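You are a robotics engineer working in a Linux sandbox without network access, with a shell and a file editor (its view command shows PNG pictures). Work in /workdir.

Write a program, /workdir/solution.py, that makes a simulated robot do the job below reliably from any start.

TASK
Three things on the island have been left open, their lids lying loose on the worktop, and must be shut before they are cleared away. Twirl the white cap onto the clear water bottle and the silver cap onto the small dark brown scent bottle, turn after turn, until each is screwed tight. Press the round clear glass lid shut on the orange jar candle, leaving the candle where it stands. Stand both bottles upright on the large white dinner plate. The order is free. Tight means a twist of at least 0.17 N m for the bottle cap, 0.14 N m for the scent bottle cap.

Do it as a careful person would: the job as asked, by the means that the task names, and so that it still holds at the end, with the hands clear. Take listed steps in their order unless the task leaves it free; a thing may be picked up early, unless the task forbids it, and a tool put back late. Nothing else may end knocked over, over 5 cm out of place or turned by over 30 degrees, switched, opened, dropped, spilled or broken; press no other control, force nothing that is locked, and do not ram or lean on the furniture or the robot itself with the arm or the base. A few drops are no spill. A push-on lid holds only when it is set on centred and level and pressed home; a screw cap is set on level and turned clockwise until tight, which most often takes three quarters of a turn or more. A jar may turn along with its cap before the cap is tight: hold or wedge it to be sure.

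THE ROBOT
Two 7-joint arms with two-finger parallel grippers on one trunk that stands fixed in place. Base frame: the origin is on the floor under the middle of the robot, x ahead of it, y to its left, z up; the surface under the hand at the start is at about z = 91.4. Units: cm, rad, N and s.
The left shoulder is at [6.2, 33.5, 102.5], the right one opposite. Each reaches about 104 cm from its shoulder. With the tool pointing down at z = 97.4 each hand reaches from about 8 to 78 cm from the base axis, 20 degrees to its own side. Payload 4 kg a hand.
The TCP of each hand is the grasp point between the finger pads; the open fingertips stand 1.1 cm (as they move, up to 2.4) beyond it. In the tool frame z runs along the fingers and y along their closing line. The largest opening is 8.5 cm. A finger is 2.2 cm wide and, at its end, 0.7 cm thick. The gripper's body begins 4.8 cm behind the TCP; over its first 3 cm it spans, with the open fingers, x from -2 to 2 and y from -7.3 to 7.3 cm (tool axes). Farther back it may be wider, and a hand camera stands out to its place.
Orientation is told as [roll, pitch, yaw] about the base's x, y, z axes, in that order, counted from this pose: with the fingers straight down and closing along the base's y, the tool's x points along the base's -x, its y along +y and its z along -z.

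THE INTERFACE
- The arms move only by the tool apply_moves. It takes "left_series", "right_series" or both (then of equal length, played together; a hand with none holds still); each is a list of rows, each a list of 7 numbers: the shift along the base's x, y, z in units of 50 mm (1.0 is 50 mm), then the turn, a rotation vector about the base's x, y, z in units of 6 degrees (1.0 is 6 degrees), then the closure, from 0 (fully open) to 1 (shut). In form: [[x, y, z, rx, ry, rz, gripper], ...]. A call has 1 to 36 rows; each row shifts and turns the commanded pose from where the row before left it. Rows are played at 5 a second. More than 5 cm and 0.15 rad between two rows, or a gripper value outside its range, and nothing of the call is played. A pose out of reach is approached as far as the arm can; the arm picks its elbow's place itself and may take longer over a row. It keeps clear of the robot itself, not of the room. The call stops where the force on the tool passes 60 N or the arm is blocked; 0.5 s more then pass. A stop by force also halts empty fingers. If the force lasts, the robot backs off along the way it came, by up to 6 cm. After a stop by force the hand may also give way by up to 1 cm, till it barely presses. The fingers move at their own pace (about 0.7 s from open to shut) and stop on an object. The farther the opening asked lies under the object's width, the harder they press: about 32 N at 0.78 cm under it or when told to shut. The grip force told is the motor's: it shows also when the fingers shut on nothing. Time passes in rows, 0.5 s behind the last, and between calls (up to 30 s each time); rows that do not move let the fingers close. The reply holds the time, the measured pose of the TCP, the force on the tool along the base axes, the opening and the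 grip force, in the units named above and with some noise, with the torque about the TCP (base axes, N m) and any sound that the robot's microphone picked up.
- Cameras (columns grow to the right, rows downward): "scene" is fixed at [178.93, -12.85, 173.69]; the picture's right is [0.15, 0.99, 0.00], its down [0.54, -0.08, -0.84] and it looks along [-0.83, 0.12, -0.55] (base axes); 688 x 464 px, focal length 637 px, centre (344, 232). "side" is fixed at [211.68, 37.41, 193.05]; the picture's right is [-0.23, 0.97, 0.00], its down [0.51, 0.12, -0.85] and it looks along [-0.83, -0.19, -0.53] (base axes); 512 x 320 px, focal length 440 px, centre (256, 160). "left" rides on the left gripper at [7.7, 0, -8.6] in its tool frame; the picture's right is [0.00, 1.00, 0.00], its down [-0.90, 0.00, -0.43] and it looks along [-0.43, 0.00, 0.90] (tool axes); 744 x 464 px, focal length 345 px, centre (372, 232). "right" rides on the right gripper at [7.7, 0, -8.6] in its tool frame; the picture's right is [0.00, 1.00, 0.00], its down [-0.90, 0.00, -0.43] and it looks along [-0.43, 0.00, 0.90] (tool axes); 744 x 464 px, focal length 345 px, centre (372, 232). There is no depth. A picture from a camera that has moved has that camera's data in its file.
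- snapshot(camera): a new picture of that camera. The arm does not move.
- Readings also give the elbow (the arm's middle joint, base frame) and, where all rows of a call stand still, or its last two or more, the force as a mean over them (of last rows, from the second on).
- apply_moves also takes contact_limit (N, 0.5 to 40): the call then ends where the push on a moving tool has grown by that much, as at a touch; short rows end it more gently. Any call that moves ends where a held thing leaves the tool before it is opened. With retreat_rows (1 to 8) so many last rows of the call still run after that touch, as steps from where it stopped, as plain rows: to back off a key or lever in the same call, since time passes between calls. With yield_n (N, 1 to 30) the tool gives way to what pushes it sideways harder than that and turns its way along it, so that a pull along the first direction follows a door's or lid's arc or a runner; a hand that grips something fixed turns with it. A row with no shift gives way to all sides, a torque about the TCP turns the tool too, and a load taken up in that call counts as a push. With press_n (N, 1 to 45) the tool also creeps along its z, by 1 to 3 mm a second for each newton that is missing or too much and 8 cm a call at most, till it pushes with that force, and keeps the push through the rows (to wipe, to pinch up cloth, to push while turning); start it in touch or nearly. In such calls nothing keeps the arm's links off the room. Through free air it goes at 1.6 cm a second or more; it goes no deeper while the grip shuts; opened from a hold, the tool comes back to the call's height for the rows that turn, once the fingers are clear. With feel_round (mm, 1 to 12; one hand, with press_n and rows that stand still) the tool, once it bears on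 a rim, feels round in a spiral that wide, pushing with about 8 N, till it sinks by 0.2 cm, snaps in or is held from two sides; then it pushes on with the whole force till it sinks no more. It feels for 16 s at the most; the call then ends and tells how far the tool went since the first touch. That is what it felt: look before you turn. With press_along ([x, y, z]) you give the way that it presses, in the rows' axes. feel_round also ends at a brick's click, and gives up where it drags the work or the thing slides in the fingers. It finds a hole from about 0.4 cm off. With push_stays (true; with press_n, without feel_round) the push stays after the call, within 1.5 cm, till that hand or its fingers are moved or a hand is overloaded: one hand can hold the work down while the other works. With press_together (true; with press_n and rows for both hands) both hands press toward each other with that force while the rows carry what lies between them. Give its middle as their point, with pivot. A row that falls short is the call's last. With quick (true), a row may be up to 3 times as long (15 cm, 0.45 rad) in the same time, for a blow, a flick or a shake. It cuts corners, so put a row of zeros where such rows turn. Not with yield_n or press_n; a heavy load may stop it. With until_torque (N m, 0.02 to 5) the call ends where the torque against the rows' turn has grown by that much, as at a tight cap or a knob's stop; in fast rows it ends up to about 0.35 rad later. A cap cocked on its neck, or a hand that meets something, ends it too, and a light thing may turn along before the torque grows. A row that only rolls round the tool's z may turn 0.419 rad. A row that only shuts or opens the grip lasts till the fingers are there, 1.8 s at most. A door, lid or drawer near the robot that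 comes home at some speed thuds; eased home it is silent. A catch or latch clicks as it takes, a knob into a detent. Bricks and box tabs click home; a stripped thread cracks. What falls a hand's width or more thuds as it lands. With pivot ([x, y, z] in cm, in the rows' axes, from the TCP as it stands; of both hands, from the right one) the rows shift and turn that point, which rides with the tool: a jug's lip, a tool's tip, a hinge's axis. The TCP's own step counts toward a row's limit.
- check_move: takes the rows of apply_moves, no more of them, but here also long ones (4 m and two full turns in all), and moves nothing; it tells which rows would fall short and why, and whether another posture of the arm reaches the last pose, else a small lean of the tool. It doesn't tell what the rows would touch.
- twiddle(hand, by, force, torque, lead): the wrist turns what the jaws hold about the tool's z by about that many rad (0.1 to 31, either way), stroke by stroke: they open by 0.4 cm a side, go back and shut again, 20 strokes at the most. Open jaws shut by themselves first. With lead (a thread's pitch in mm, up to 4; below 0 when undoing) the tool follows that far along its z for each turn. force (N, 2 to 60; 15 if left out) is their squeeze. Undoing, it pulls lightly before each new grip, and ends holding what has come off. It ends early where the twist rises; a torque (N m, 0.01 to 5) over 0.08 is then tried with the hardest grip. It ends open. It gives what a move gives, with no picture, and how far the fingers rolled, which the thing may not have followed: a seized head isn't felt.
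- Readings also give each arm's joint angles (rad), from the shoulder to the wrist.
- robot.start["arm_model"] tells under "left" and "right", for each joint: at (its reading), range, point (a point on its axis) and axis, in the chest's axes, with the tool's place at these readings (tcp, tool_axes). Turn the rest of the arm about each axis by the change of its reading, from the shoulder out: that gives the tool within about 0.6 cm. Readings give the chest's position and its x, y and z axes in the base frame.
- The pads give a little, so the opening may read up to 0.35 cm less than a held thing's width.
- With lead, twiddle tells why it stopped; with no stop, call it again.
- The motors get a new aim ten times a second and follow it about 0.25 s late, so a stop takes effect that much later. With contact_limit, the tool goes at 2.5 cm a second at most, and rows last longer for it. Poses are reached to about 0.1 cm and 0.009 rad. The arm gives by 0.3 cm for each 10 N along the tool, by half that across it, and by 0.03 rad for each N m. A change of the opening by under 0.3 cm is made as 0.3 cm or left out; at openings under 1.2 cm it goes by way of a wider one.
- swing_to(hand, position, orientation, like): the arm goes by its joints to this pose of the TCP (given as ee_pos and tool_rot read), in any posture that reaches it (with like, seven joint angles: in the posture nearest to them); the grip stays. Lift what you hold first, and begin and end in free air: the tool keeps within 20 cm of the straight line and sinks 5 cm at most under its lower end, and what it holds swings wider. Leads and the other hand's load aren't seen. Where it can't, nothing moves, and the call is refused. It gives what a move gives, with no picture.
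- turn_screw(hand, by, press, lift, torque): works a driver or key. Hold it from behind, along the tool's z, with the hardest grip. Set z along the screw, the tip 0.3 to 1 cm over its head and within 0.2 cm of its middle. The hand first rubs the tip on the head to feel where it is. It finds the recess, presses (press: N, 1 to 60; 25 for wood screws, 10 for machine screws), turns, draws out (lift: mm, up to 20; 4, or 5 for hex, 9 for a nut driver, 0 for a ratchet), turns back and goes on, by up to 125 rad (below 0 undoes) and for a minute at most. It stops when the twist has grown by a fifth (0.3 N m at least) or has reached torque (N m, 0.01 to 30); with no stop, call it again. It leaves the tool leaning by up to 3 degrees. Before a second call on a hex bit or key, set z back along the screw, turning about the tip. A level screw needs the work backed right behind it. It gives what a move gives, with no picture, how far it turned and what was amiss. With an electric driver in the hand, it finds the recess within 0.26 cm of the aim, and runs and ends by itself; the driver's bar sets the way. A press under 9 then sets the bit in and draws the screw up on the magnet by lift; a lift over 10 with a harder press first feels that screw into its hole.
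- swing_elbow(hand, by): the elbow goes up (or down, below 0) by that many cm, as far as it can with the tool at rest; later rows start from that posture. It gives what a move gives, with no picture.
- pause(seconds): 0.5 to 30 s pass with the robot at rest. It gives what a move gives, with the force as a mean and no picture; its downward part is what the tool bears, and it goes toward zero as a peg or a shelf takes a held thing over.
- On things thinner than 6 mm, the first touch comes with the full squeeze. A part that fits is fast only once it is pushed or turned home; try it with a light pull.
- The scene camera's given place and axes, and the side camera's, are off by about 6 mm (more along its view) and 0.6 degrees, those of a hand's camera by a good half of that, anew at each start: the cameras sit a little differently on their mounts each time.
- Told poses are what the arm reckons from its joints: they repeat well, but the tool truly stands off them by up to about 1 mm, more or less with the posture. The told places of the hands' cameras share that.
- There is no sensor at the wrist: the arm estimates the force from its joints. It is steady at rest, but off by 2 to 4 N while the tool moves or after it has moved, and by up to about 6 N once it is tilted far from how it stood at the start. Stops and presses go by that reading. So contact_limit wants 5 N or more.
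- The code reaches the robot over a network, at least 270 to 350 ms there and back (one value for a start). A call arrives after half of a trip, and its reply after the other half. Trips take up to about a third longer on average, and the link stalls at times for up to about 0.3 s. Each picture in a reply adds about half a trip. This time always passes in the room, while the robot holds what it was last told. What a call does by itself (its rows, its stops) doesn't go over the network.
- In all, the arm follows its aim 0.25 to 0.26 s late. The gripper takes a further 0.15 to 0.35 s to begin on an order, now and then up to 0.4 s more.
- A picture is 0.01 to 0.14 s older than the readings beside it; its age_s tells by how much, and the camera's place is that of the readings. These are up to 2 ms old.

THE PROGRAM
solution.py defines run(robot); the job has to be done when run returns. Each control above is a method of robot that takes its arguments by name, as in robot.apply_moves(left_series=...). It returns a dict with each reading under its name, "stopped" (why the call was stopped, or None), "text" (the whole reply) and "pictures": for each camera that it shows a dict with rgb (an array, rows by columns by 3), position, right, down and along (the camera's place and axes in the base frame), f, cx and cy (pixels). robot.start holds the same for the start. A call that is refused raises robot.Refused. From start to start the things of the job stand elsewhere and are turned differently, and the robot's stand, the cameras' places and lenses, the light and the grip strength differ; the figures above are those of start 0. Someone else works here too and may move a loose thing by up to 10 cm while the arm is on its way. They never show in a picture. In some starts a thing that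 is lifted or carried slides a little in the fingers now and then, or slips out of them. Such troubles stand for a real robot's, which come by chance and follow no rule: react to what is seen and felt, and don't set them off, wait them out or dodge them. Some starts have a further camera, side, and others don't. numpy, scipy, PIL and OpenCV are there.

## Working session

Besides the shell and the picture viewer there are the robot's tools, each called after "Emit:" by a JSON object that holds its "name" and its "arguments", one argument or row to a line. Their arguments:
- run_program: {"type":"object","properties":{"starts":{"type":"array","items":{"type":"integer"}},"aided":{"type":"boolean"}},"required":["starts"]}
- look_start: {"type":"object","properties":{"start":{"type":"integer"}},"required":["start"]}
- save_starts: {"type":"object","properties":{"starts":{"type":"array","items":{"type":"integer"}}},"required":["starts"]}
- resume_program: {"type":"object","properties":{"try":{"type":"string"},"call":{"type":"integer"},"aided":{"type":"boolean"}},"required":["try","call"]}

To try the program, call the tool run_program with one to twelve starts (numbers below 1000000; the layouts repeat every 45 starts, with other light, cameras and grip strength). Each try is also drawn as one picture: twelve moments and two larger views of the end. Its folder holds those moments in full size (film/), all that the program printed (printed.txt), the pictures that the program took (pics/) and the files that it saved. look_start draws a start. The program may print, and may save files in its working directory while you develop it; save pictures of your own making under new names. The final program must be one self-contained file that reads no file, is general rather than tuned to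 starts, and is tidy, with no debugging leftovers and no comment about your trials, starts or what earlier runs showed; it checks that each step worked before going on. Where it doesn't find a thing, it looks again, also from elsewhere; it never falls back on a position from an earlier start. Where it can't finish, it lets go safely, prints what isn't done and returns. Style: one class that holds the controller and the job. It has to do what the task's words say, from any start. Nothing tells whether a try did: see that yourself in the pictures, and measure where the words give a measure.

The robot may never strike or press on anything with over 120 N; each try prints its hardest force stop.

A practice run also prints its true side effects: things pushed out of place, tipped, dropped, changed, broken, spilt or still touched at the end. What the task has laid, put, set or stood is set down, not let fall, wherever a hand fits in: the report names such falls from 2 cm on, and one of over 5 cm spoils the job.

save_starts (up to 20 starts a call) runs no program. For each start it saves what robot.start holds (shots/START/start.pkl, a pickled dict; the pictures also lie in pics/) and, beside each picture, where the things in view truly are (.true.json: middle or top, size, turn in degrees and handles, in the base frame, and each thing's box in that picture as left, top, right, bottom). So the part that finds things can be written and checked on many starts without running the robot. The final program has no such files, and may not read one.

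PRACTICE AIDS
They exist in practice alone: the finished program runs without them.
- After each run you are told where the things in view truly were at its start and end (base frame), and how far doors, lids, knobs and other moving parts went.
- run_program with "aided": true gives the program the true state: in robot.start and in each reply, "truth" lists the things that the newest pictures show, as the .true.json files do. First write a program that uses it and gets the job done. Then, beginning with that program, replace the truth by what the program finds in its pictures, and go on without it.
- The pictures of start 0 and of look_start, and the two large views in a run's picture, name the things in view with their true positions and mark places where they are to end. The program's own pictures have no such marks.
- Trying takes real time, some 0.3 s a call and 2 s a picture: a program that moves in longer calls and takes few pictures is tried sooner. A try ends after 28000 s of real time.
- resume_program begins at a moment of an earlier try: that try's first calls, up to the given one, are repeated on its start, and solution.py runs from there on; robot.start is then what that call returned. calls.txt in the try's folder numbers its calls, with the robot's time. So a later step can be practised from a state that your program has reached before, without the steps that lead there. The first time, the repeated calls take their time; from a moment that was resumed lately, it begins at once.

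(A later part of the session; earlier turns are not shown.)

```bash
cd /workdir; ls -la . src tools dev runs; wc -l src/*; cat src/a_head.py src/b_motion.py
```

```text
.:
total 48
drwxr-xr-x 10 agent agent 4096 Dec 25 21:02 .
drwxr-xr-x 22 root  root  4096 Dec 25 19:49 ..
drwxr-xr-x  2 agent agent 4096 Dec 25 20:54 dev
drwxr-xr-x  2 agent agent 4096 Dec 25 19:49 pics
drwxr-xr-x  9 agent agent 4096 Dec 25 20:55 runs
drwxr-xr-x 62 agent agent 4096 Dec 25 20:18 shots
-rw-r--r--  1 agent agent 7139 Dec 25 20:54 solution.py
drwxr-xr-x  2 agent agent 4096 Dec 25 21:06 src
drwxr-xr-x  3 agent agent 4096 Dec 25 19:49 start0
drwxr-xr-x  2 agent agent 4096 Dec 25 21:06 tools
drwxr-xr-x  2 agent agent 4096 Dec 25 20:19 view

dev:
total 40
drwxr-xr-x  2 agent agent 4096 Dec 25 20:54 .
drwxr-xr-x 10 agent agent 4096 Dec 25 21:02 ..
-rw-r--r--  1 agent agent 2508 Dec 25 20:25 base0.py
-rw-r--r--  1 agent agent  800 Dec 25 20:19 e1.py
-rw-r--r--  1 agent agent 1507 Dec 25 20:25 e2.py
-rw-r--r--  1 agent agent 1655 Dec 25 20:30 e3.py
-rw-r--r--  1 agent agent 1442 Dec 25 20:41 e4.py
-rw-r--r--  1 agent agent  664 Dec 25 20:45 e5.py
-rw-r--r--  1 agent agent 2552 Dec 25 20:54 e6.py
-rw-r--r--  1 agent agent 2079 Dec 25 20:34 kin0.py

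runs:
total 36
drwxr-xr-x  9 agent agent 4096 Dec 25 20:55 .
drwxr-xr-x 10 agent agent 4096 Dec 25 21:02 ..
drwxr-xr-x  4 agent agent 4096 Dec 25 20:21 004_start0
drwxr-xr-x  4 agent agent 4096 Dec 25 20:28 005_start14
drwxr-xr-x  4 agent agent 4096 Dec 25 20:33 006_start14
drwxr-xr-x  4 agent agent 4096 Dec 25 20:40 007_start42
drwxr-xr-x  4 agent agent 4096 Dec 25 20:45 008_start6
drwxr-xr-x  4 agent agent 4096 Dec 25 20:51 009_start6
drwxr-xr-x  4 agent agent 4096 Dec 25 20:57 010_start10

src:
total 64
drwxr-xr-x  2 agent agent  4096 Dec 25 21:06 .
drwxr-xr-x 10 agent agent  4096 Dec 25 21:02 ..
-rw-r--r--  1 agent agent  3358 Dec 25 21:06 a_head.py
-rw-r--r--  1 agent agent  5980 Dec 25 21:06 aid.py
-rw-r--r--  1 agent agent 12162 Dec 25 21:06 b_motion.py
-rw-r--r--  1 agent agent 13291 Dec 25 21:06 d_plan.py
-rw-r--r--  1 agent agent 13274 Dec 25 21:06 e_job.py

tools:
total 40
drwxr-xr-x  2 agent agent 4096 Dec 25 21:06 .
drwxr-xr-x 10 agent agent 4096 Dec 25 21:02 ..
-rw-r--r--  1 agent agent  447 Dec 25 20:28 grid.py
-rw-r--r--  1 agent agent 4119 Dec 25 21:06 mock.py
-rw-r--r--  1 agent agent  441 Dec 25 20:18 mont.py
-rwxr-xr-x  1 agent agent  171 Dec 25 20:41 pr.sh
-rw-r--r--  1 agent agent  671 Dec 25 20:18 summ.py
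-rw-r--r--  1 agent agent  766 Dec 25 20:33 t1.py
-rw-r--r--  1 agent agent  406 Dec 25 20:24 util.py
  100 src/a_head.py
  127 src/aid.py
  247 src/b_motion.py
  237 src/d_plan.py
  294 src/e_job.py
 1005 total
"""Shut the two bottles and the jar candle, and stand the bottles on the plate.

The left hand holds and carries the bottles from the side; the right hand twirls the caps on from
above. The glass lid is wider than the jaws, so it is scooped up and pinched by its rim. Things are
found by fitting their known outlines to the pictures. Units: cm, rad, N.
"""
import itertools
from collections import namedtuple
from contextlib import contextmanager

import cv2
import numpy as np
from scipy.optimize import least_squares
from scipy.spatial import Delaunay
from scipy.spatial.transform import Rotation

LEFT, RIGHT = "left", "right"
OTHER = {LEFT: RIGHT, RIGHT: LEFT}
UP = np.array([0.0, 0.0, 1.0])
TOOL_DOWN = np.diag([-1.0, 1.0, -1.0])
WORKTOP = 91.4
FLIGHT_Z = WORKTOP + 31.0
FULL_OPENING = 8.53

WATER, SCENT, CANDLE, PLATE = "water bottle", "scent bottle", "jar candle", "dinner plate"
WHITE_CAP, SILVER_CAP, LID = "white cap", "silver cap", "glass lid"

Pose = namedtuple("Pose", "p R")
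Size = namedtuple("Size", "radius height")
SIZE = {
    WATER: Size(3.3, 18.3), SCENT: Size(3.7, 12.4), CANDLE: Size(5.05, 11.3), PLATE: Size(13.4, 2.5),
    WHITE_CAP: Size(1.58, 1.2), SILVER_CAP: Size(1.35, 1.6), LID: Size(5.05, 2.15),
}

# widths: across the body, for each quarter turn from its long axis; seat: how far the cap sinks
# over the neck before it is turned; lead: the thread's pitch in mm; tight: the twist asked for.
Bottle = namedtuple("Bottle", "cap widths grip_height grip_pitch seat lead tight")
BOTTLES = {
    WATER: Bottle(WHITE_CAP, (6.2, 6.2), 7.6, np.radians(12), 0.65, 3.0, 0.17),
    SCENT: Bottle(SILVER_CAP, (4.5, 7.2), 5.8, np.radians(8), 0.65, 3.0, 0.14),
}
PLATE_FLOOR, SLOT_RADIUS = 0.9, 4.0
SCOOP_OPENING = 3.2
PLUG_RADIUS, PLUG_HEIGHT = 3.9, 1.1


class Setback(Exception):
    """A step did not work out; the job looks again and takes the step anew."""


def level(heading):
    return np.array([np.cos(heading), np.sin(heading), 0.0])


def frame(heading, pitch, roll=0.0):
    """Tool axes with the fingers along heading, pitch below level; at roll 0 the camera is on top."""
    z = level(heading) * np.cos(pitch) - UP * np.sin(pitch)
    x = level(heading) * np.sin(pitch) + UP * np.cos(pitch)
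    return np.column_stack([x, np.cross(z, x), z]) @ spin(UP * roll)


def spin(vector):
    return cv2.Rodrigues(np.asarray(vector, float))[0]


def turn_between(a, b):
    return Rotation.from_matrix(b @ a.T).as_rotvec()


def wrap(angle, period=2 * np.pi):
    return (angle + period / 2) % period - period / 2


def heading_of(vector):
    return np.arctan2(vector[1], vector[0])


def apart(a, b):
    return np.hypot(a[0] - b[0], a[1] - b[1])


def shifted(pose, by):
    return Pose(pose.p + by, pose.R)


def legs(poses, step, turn_step):
    """The poses along straight legs through the given ones, without the first."""
    way = []
    for a, b in zip(poses, poses[1:]):
        shift, turn = b.p - a.p, turn_between(a.R, b.R)
        count = int(max(np.linalg.norm(shift) / step, np.linalg.norm(turn) / turn_step)) + 1
        way += [Pose(a.p + shift * t, spin(turn * t) @ a.R) for t in np.arange(1, count + 1) / count]
    return way


def fingertip(opening):
    """How far the fingertips stand beyond the TCP; the fingers swing on 5.75 cm links."""
    return np.sqrt(5.75 ** 2 - (opening / 2 - 0.57) ** 2) - 3.3


class Job:
    """The controller and the job."""

    def __init__(self, robot):
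        self.robot = robot
        self.state = robot.start
        self.closure = {LEFT: 0.0, RIGHT: 0.0}
        self.held = {LEFT: None, RIGHT: None}
        self.place = {}
        self.yaw = 0.0
        self.area = None
        self.shut, self.plated = set(), set()
        self.arms = {hand: self.read_arm(hand) for hand in OTHER}

    # ---------------------------------------------------------------- model of the arms

    def read_arm(self, hand):
        model = self.robot.start["arm_model"][hand]
        chest, axes = np.array(self.state["chest position"]), np.array(self.state["chest axes"])
        points = np.array(model["point"]) @ axes + chest
        tool = Pose(np.array(model["tcp"]) @ axes + chest, (np.array(model["tool_axes"]) @ axes).T)
        return {
            "at": np.array(model["at"]), "range": np.array(model["range"]), "points": points,
            "axes": np.array(model["axis"]) @ axes, "tool": tool,
            "shoulder": np.array([*points[0, :2], points[1, 2]]),
            "lengths": np.linalg.norm(np.diff([*points[1::2], tool.p], axis=0), axis=1),
        }

    def forward(self, hand, angles):
        """The tool's pose, and each joint's place and axis, at these joint angles."""
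        arm = self.arms[hand]
        R, offset, points, axes = np.eye(3), np.zeros(3), [], []
        for point, axis, change in zip(arm["points"], arm["axes"], angles - arm["at"]):
            points.append(R @ point + offset)
            axes.append(R @ axis)
            R = R @ spin(axis * change)
            offset = points[-1] - R @ point
        return Pose(R @ arm["tool"].p + offset, R @ arm["tool"].R), np.array(points), np.array(axes)

    def within_range(self, hand, angles):
        low, high = self.arms[hand]["range"].T
        spare = np.array([0.1, 0.1, 0.1, 0.05, 0.1, 0.06, 0.1])
        return bool(np.all((angles > low + spare) & (angles < high - spare)) and angles[3] > 0.25)

    def posture(self, hand, pose):
        """Joint angles that give this pose with the elbow up, or None."""
        arm = self.arms[hand]
        upper, fore, tool = arm["lengths"]
        wrist = pose.p - tool * pose.R[:, 2] - arm["shoulder"]
        span = np.linalg.norm(wrist)
        if not upper - fore < span < upper + fore:
            return None
        bend = np.arccos((span ** 2 - upper ** 2 - fore ** 2) / (2 * upper * fore))
        lean = np.arccos(wrist[2] / span) - np.arcsin(fore * np.sin(bend) / span)
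        forearm = frame(heading_of(wrist), lean + bend - np.pi / 2)
        a, b, c = Rotation.from_matrix(forearm.T @ pose.R @ spin([1e-6, 0, 0])).as_euler("ZYZ")
        if abs(a) + abs(c) > abs(wrap(a + np.pi)) + abs(wrap(c + np.pi)):
            a, b, c = wrap(a + np.pi), -b, wrap(c + np.pi)
        side = -np.sign(arm["axes"][0][2])
        angles = np.array([-side * heading_of(wrist), lean, 0.0, bend, side * a, -b, side * c])
        return angles if self.within_range(hand, angles) else None

    def follow(self, hand, angles, goal):
        """The joint angles that the arm takes on a short step to goal: it moves its joints least."""
        for _ in range(8):
            pose, points, axes = self.forward(hand, angles)
            error = np.r_[(goal.p - pose.p) / 50, turn_between(pose.R, goal.R)]
            if np.linalg.norm(error) < 2e-3:
                return (angles, points) if self.within_range(hand, angles) else (None, None)
            jacobian = np.vstack([np.cross(axes, pose.p - points).T / 50, axes.T])
            angles = angles + jacobian.T @ np.linalg.solve(jacobian @ jacobian.T + 1e-4 * np.eye(6), error)
        return None, None

    @staticmethod
    def hand_balls(opening):
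        """Balls (x, y, z, radius in the tool's frame) that fill the gripper, its camera and the wrist."""
        half, tip = opening / 2, fingertip(opening)
        side = [(0, half, tip - 1.0, 1.1), (0, half + 0.6, tip - 3.0, 1.2), (0, half + 1.7, tip - 5.2, 1.5),
                (0, 4.3 + 0.25 * half, -7.3, 1.8), (6.0, 2.5, -16.5, 2.8)]
        middle = [(7.7, 0, -8.6, 1.8), (0, 0, -9.5, 3.8), (0, 0, -13.5, 4.2)]
        middle += [(0, 0, z, 4.7) for z in (-18, -22, -26, -31)]
        return np.array(side + [(x, -y, z, r) for x, y, z, r in side] + middle, float)

    @staticmethod
    def arm_balls(points):
        shoulder, elbow, wrist = points[1::2]
        along = np.linspace(0, 1, 6)[:-1, None]
        centres = np.vstack([shoulder + along * (elbow - shoulder), elbow + along * (wrist - elbow)])
        return np.column_stack([centres, np.full(len(centres), 5.2)])

    @staticmethod
    def carried(balls, poses):
        return np.vstack([np.column_stack([balls[:, :3] @ pose.R.T + pose.p, balls[:, 3]]) for pose in poses])

    def columns(self, without):
        """Upright cylinders (x, y, radius, top) round the things that stand about, and the trunk."""
        columns = [(*self.state["chest position"][:2], 8.0, np.inf)]
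        for name, foot in self.place.items():
            if name not in without:
                columns.append((*foot[:2], SIZE[name].radius, foot[2] + SIZE[name].height + (name in self.shut)))
        return np.array(columns)

    def gap(self, balls, without):
        """The least distance from any of the balls to a thing."""
        columns = self.columns(without)
        beside = np.linalg.norm(balls[:, None, :2] - columns[:, :2], axis=2) - columns[:, 2]
        above = balls[:, None, 2] - columns[:, 3]
        return (np.hypot(np.maximum(beside, 0), np.maximum(above, 0)) - balls[:, 3:]).min()

    def body(self, hand, angles, opening):
        """Balls round the whole arm at these joint angles."""
        pose, points, _ = self.forward(hand, angles)
        return np.vstack([self.arm_balls(points), self.carried(self.hand_balls(opening), [pose])])

    def is_clear(self, hand, poses, opening, without=(), room=1.0, angles=None, load=None, beside=None):
        """Whether the hand can go along straight legs through the poses with room to spare.

        The arm begins at angles, or with its elbow up. load: balls round what the hand holds.
        beside: balls round the other arm, where that is not parked.
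        """
        angles = self.posture(hand, poses[0]) if angles is None else angles
        if angles is None:
            return False
        way = legs(poses, 2.0, 0.12)
        balls = self.hand_balls(opening)
        swept = self.carried(balls if load is None else np.vstack([balls, load]), way)
        if self.gap(swept, without) < room:
            return False
        links = []
        for pose in [poses[0]] + way:
            angles, points = self.follow(hand, angles, pose)
            if angles is None or points[3, 2] < WORKTOP + 20:
                return False
            links.append(self.arm_balls(points))
        links = np.vstack(links)
        if self.gap(links, without) < room + 1.5:
            return False
        if beside is None:
            return True
        balls = np.vstack([swept, links])
        return (np.linalg.norm(balls[:, None, :3] - beside[:, :3], axis=2) - beside[:, 3] - balls[:, 3:]).min() > 2.5

    # ---------------------------------------------------------------- moving

    def call(self, control, **arguments):
        try:
            self.state = getattr(self.robot, control)(**arguments)
        except self.robot.Refused as refusal:
            raise Setback(f"{control} was refused: {refusal}") from refusal
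        return self.state

    def pose(self, hand):
        turn = Rotation.from_euler("xyz", self.state[f"{hand}_tool_rot"]).as_matrix()
        return Pose(np.array(self.state[f"{hand}_ee_pos"]), turn @ TOOL_DOWN)

    def angles(self, hand):
        return np.array(self.state[f"{hand}_joint angles"])

    def opening(self, hand):
        return float(np.clip(self.state[f"{hand}_opening"], 0.0, FULL_OPENING))

    def bearing(self, hand, point):
        return heading_of(point - self.arms[hand]["shoulder"])

    def play(self, hand, poses, pace, **options):
        """Move along straight legs at pace cm a row; tell why the move stopped, if it did."""
        way = [self.pose(hand)] + legs([self.pose(hand), *poses], pace, max(0.04 * pace, 0.03))
        rows = [[*((b.p - a.p) / 5).tolist(), *(np.degrees(turn_between(a.R, b.R)) / 6).tolist(), self.closure[hand]]
                for a, b in zip(way, way[1:])]
        for first in range(0, len(rows), 36):
            stopped = self.call("apply_moves", **{f"{hand}_series": rows[first:first + 36]}, **options)["stopped"]
            if stopped:
                return stopped
        return None

    def go(self, hand, *poses, pace=3.0):
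        stopped = self.play(hand, poses, pace)
        now = self.pose(hand)
        if stopped or np.linalg.norm(now.p - poses[-1].p) > 0.8:
            raise Setback(f"the {hand} hand did not arrive: {stopped or 'it fell short'}")

    def settle(self, hand, pose, within=0.04):
        """Go to a pose nearby and take up what the joints leave over."""
        for _ in range(4):
            self.go(hand, pose, pace=1.0)
            if np.linalg.norm(self.pose(hand).p - pose.p) < within:
                return

    def lower(self, hand, by, force=6.0):
        """Go down by so much at most; tell whether something was touched."""
        stopped = self.play(hand, [shifted(self.pose(hand), -by * UP)], 0.2, contact_limit=force)
        if stopped and "force" not in stopped:
            raise Setback(f"the {hand} hand was stopped on its way down: {stopped}")
        return bool(stopped)

    def set_jaws(self, hand, opening):
        self.closure[hand] = float(np.clip(1 - opening / FULL_OPENING, 0.0, 1.0))
        self.call("apply_moves", **{f"{hand}_series": [[0.0] * 6 + [self.closure[hand]]]})

    def aloft(self, hand, pose):
        """The pose at flying height over this one; it leans or draws in where the reach asks for that."""
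        bearing = self.bearing(hand, pose.p)
        outward = np.cross(level(bearing), UP)
        for inward, lean in itertools.product(range(0, 60, 4), np.radians(range(0, 50, 10))):
            if lean and pose.R[2, 2] > -0.7:
                continue
            above = Pose(np.array([*pose.p[:2], max(pose.p[2], FLIGHT_Z)]) - inward * level(bearing),
                         spin(outward * lean) @ pose.R)
            angles = self.posture(hand, above)
            if angles is not None and angles[3] > 0.5:
                return above
        return shifted(pose, max(FLIGHT_Z - pose.p[2], 0) * UP)

    def rise(self, hand):
        now = self.pose(hand)
        if now.p[2] < FLIGHT_Z - 1:
            self.go(hand, self.aloft(hand, now))

    def fly(self, hand, goal):
        """Swing the arm by its joints, over all things, to a pose at flying height."""
        self.rise(hand)
        angles = self.posture(hand, goal)
        if angles is None:
            raise Setback(f"the {hand} hand cannot reach {goal.p.round()}")
        try:
            self.swing(hand, goal, angles)
        except Setback:
            for stop in np.linspace(self.angles(hand), angles, 4)[1:-1]:
                pose = self.forward(hand, stop)[0]
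                self.swing(hand, shifted(pose, max(FLIGHT_Z - pose.p[2], 0) * UP), stop)
            self.swing(hand, goal, angles)

    def swing(self, hand, goal, angles):
        orientation = Rotation.from_matrix(goal.R @ TOOL_DOWN @ spin([1e-6, 1e-6, 0])).as_euler("xyz")
        reply = self.call("swing_to", hand=hand, position=goal.p.tolist(), orientation=orientation.tolist(),
                          like=angles.tolist())
        if reply["stopped"]:
            raise Setback(f"the {hand} arm was stopped: {reply['stopped']}")

    def park(self, hand):
        """Take the arm out of the other one's way, beside its own shoulder."""
        shoulder = self.arms[hand]["shoulder"]
        heading = np.sign(shoulder[1]) * np.radians(60)
        spot = np.array([*shoulder[:2], FLIGHT_Z + 4]) + 30 * level(heading)
        if np.linalg.norm(self.pose(hand).p - spot) > 2:
            self.fly(hand, Pose(spot, frame(heading, np.radians(80))))
```

```bash
cd /workdir; cat src/d_plan.py
```

```text
    # ---------------------------------------------------------------- planning

    @contextmanager
    def supposing(self, name, foot):
        before, self.place[name] = self.place[name], foot
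        try:
            yield
        finally:
            self.place[name] = before

    def free_spots(self, name, room):
        """Free places on the stretch of worktop that the things span, the nearest to this thing first."""
        low, high = self.area.min_bound, self.area.max_bound
        grid = np.mgrid[low[0]:high[0]:3.0, low[1]:high[1]:3.0].reshape(2, -1).T
        grid = grid[self.area.find_simplex(grid) >= 0]
        columns = self.columns((name,))
        gaps = np.linalg.norm(grid[:, None] - columns[:, :2], axis=2) - columns[:, 2]
        grid = grid[gaps.min(axis=1) > SIZE[name].radius + room]
        grid = grid[np.argsort(np.linalg.norm(grid - self.place[name][:2], axis=1))]
        return [np.array([x, y, WORKTOP]) for x, y in grid]

    @staticmethod
    def load_balls(name, foot, pose):
        """Balls, in the tool's frame, round a thing that stands at foot when the hand is at pose."""
        radius, height = SIZE[name]
        balls = [(*(foot + (radius - 0.5) * level(a) + 0.5 * UP), 0.5) for a in np.arange(12) * np.pi / 6]
        balls += [(*(foot + z * UP), radius) for z in np.arange(radius, height - 1, 3.0)]
        balls = np.array(balls)
        balls[:, :3] = (balls[:, :3] - pose.p) @ pose.R
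        return balls

    def plan_carry(self, hand, name, start, goal, opening, load, angles=None, beside=None):
        """Legs from start to above goal that keep the load as low and the way as short as they can."""
        line = (goal.p - start.p) * [1, 1, 0]
        across = level(heading_of(line) + np.pi / 2)
        turn = turn_between(start.R, goal.R)
        floor = self.carried(load, [start])[:, 2].min() - 0.5
        options = []
        for height, swerve, share in itertools.product((2.0, 4.2, 14.0, 21.5), (0, -8, 8, -16, 16, -24, 24),
                                                       (0.5, 0.0, 1.0)):
            lifted = shifted(start, max(WORKTOP + height - floor, 0) * UP)
            over = Pose(np.array([*goal.p[:2], max(lifted.p[2], goal.p[2])]), goal.R)
            via = Pose((lifted.p + over.p) / 2 + swerve * across, spin(turn * share) @ start.R)
            if swerve and self.area.find_simplex(via.p[:2]) < 0:
                continue
            length = np.hypot(np.linalg.norm(line), 2 * swerve) + 5 * abs(share - 0.5)
            options.append(((length + 5) * (1 + 0.15 * height), [lifted, via, over, goal]))
        angles = self.posture(hand, start) if angles is None else angles
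        for _, way in sorted(options, key=lambda option: option[0]):
            if self.is_clear(hand, [start, *way], opening, (name,), 0.7, angles, load, beside):
                return way
        return None

    def side_grip(self, name, foot, heading):
        bottle = BOTTLES[name]
        return Pose(foot + bottle.grip_height * UP, frame(heading, bottle.grip_pitch))

    def plan_approach(self, hand, name, grip, opening, room):
        """Legs from flying height to a side grip; they also serve, turned round, to leave it."""
        for back in (8.0, 4.0):
            ready = shifted(grip, -back * level(heading_of(grip.R[:, 2])) + 1.5 * UP)
            way = [self.aloft(hand, ready), ready, grip]
            on_plate = (PLATE,) if apart(grip.p, self.place[PLATE]) < 8 else ()
            if self.is_clear(hand, way, opening, (name, *on_plate), room):
                return way
        return None

    def plan_grips(self, hand, name):
        """Ways to take a bottle from the side, the best first, each with the bottle's width in the jaws."""
        foot, widths = self.place[name], BOTTLES[name].widths
        bearing = self.bearing(hand, foot)
        if name == SCENT:
            options = [(self.yaw + quarter * np.pi / 2, widths[quarter % 2]) for quarter in range(4)]
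        else:
            options = [(bearing + turn, widths[0]) for turn in np.radians(range(-120, 121, 12))]
        options.sort(key=lambda option: abs(wrap(option[0] - bearing)) + 0.25 * option[1])
        for room, (heading, width) in itertools.product((2.0, 0.8), options):
            way = self.plan_approach(hand, name, self.side_grip(name, foot, heading), FULL_OPENING, room)
            if way:
                yield way, width

    def plan_set_down(self, hand, name, start, width, foot, heading, angles=None):
        """Legs that carry a bottle to just above foot, where the hand can also let go and leave."""
        goal = self.side_grip(name, foot, heading)
        if self.posture(hand, goal) is None:
            return None
        if not self.plan_approach(hand, name, goal, min(width + 2.0, FULL_OPENING), 0.6):
            return None
        hover = shifted(goal, (3.3 if foot[2] > WORKTOP else 2.0) * UP)
        return self.plan_carry(hand, name, start, hover, width, self.load_balls(name, self.place[name], start), angles)

    def cap_grip(self, cap, foot, R):
        """The pose in which the fingertips, shut on the cap, are just above its lower edge."""
        lean = np.hypot(R[0, 2], R[1, 2])
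        return Pose(foot + (0.2 + 1.1 * lean) * UP - fingertip(2 * SIZE[cap].radius) * R[:, 2], R)

    def plan_pinch(self, hand, cap, pitches=(90,), beside=None):
        """Legs from flying height down to a cap that lies on the worktop."""
        foot = self.place[cap]
        turns = sorted(np.radians(range(-160, 181, 20)), key=abs)
        for pitch, room, turn in itertools.product(np.radians(pitches), (2.0, 0.8), turns):
            for roll in (0.0,) if pitch > 1.5 else (0.0, np.pi):
                grip = self.cap_grip(cap, foot, frame(self.bearing(hand, foot) + turn, pitch, roll))
                ready = shifted(grip, -3.5 * grip.R[:, 2])
                if self.posture(hand, ready) is None:
                    continue
                way = [self.aloft(hand, ready), ready, grip]
                if self.is_clear(hand, way, 2 * SIZE[cap].radius + 1.8, (cap,), room, beside=beside):
                    return way
        return None

    def twirl_pose(self, hand, name, neck):
        """The pose in which the held cap just meets the neck."""
        return self.cap_grip(BOTTLES[name].cap, neck, frame(self.bearing(hand, neck), np.pi / 2))

    def can_twirl(self, hand, name, holder_links):
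        """Whether this hand reaches over the bottle's neck and can turn all the way round there."""
        on = self.twirl_pose(hand, name, self.place[name] + SIZE[name].height * UP)
        ring = [(*(radius * level(a) + z * UP), 2.0) for a in np.arange(12) * np.pi / 6
                for radius, z in ((7.7, -8.6), (3.5, -3.0))]
        return self.is_clear(hand, [shifted(on, 6 * UP), shifted(on, -UP)], 4.0, (name,), 1.5,
                             load=np.array(ring), beside=holder_links)

    def plan_station(self, holder, name, grip, width):
        """Where the holder keeps a bottle for the other hand to fetch its cap and twirl it on.

        Gives the legs that carry the bottle there, none if it can stay where it is; None if there is no such place.
        """
        capper, cap = OTHER[holder], BOTTLES[name].cap

        def suits(foot, heading):
            angles = self.posture(holder, self.side_grip(name, foot, heading))
            over = shifted(self.twirl_pose(capper, name, foot + SIZE[name].height * UP), 7 * UP)
            if angles is None or self.posture(capper, over) is None:
                return False
            arm = self.body(holder, angles, width)
            with self.supposing(name, foot):
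                return self.can_twirl(capper, name, arm[:10]) and self.plan_pinch(capper, cap, beside=arm)

        if suits(self.place[name], heading_of(grip.R[:, 2])):
            return []
        for foot in self.free_spots(name, 5.0):
            for turn in np.radians((0, -25, 25)):
                heading = self.bearing(holder, foot) + turn
                if suits(foot, heading):
                    way = self.plan_set_down(holder, name, grip, width, foot, heading)
                    if way:
                        return way
        return None

    def plan_plating(self, hand, name, grip, width, angles=None):
        """Legs that carry a bottle onto the plate: the first one to its far side, the second across from it."""
        centre = self.place[PLATE] + PLATE_FLOOR * UP
        there = [self.place[other] for other in self.plated if other != name]
        bearing = self.bearing(hand, centre)
        for turn, aside in itertools.product(sorted(np.radians(range(-90, 91, 15)), key=abs), (0, -0.5, 0.5)):
            side = heading_of(centre - there[0]) + aside / 3 if there else self.bearing(LEFT, centre) + aside
            way = self.plan_set_down(hand, name, grip, width, centre + SLOT_RADIUS * level(side), bearing + turn,
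                                     angles)
            if way:
                return way
        return None

    def plan_handover(self, hand, name, grip, width, angles=None):
        """Legs that carry a bottle to where the other hand can take it on to the plate; none if it can stay."""
        other, yaw = OTHER[hand], self.yaw

        def suits(foot, heading):
            self.yaw = yaw + heading - heading_of(grip.R[:, 2])
            with self.supposing(name, foot):
                found = any(self.plan_plating(other, name, way[-1], across)
                            for way, across in itertools.islice(self.plan_grips(other, name), 1))
            self.yaw = yaw
            return found

        if suits(self.place[name], heading_of(grip.R[:, 2])):
            return []
        for foot, turn in itertools.product(self.free_spots(name, 6.0)[:120:2], np.radians((0, -30, 30))):
            heading = self.bearing(hand, foot) + turn
            way = self.plan_set_down(hand, name, grip, width, foot, heading, angles)
            if way and suits(foot, heading):
                return way
        return None

    @staticmethod
    def finger_pose(tip, heading, pitch, roll, opening):
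        """The pose, with one finger above the other, that has the inner edge of the lower one's end at tip."""
        R = frame(heading, pitch, roll)
        return Pose(tip - R @ [0, np.sign(roll) * opening / 2, fingertip(opening)], R)

    def scoop_legs(self, foot, heading, roll):
        """Down before the lid, in under its rim, up with the rim until it lies flat on the finger."""
        stages = ((8.0, 4.0, 33), (6.5, 0.75, 33), (3.7, 0.75, 33), (2.7, 2.2, 18))
        return [self.finger_pose(foot - before * level(heading) + height * UP, heading, np.radians(pitch), roll,
                                 SCOOP_OPENING) for before, height, pitch in stages]

    def lid_pose(self, centre, heading, roll):
        """The pose that holds the lid level, with the middle of its rim's underside at centre."""
        return self.finger_pose(centre - (PLUG_RADIUS + 0.2) * level(heading), heading, 0.0, roll, 1.0)

    def plan_lid(self, hand):
        """The scoop's heading and roll, and legs that carry the lid from there to above the jar."""
        foot, mouth = self.place[LID], self.place[CANDLE] + SIZE[CANDLE].height * UP
        turns = sorted(np.radians(range(-105, 106, 15)), key=abs)
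        for room, turn, roll in itertools.product((2.0, 0.7), turns, (np.pi / 2, -np.pi / 2)):
            heading = self.bearing(hand, foot) + turn
            scoop = self.scoop_legs(foot, heading, roll)
            rim = foot + 1.5 * level(heading) + 7.0 * UP
            lifted = self.lid_pose(rim, heading, roll)
            load = self.load_balls(LID, rim - PLUG_HEIGHT * UP, lifted)
            pushed = np.array([[*(foot + 2.5 * level(heading) + UP), SIZE[LID].radius]])
            if self.gap(pushed, (LID,)) < 0.5:
                continue
            if not self.is_clear(hand, [self.aloft(hand, scoop[0]), *scoop, lifted], SCOOP_OPENING, (LID,), room):
                continue
            for final in self.bearing(hand, mouth) + np.array(turns):
                on = self.lid_pose(mouth + 0.7 * UP, final, roll)
                over, out = shifted(on, 2.3 * UP), shifted(on, -3.0 * level(final))
                if self.is_clear(hand, [over, on, out, shifted(out, 6 * UP)], 1.7, (LID, CANDLE), room):
                    way = self.plan_carry(hand, LID, lifted, over, 1.0, load)
                    if way:
                        return heading, roll, [lifted, *way]
        return None

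    def plan_press(self, hand):
        """Legs that bring the shut fingers' lower edge to just above the middle of the lid on the jar."""
        top = self.place[CANDLE] + (SIZE[CANDLE].height + SIZE[LID].height - PLUG_HEIGHT) * UP
        turns = sorted(np.radians(range(-90, 91, 15)), key=abs)
        for pitch, turn in itertools.product(np.radians((80, 65, 50, 40, 30, 22, 15)), turns):
            R = frame(self.bearing(hand, top) + turn, pitch)
            touch = Pose(top - R @ [-1.1, 0, fingertip(0.0)], R)
            ready = shifted(touch, 6 * UP)
            way = [self.aloft(hand, ready), ready, touch]
            if self.posture(hand, ready) is not None and self.is_clear(hand, way, 0.0, (LID, CANDLE), 1.5):
                return way
        return None
```

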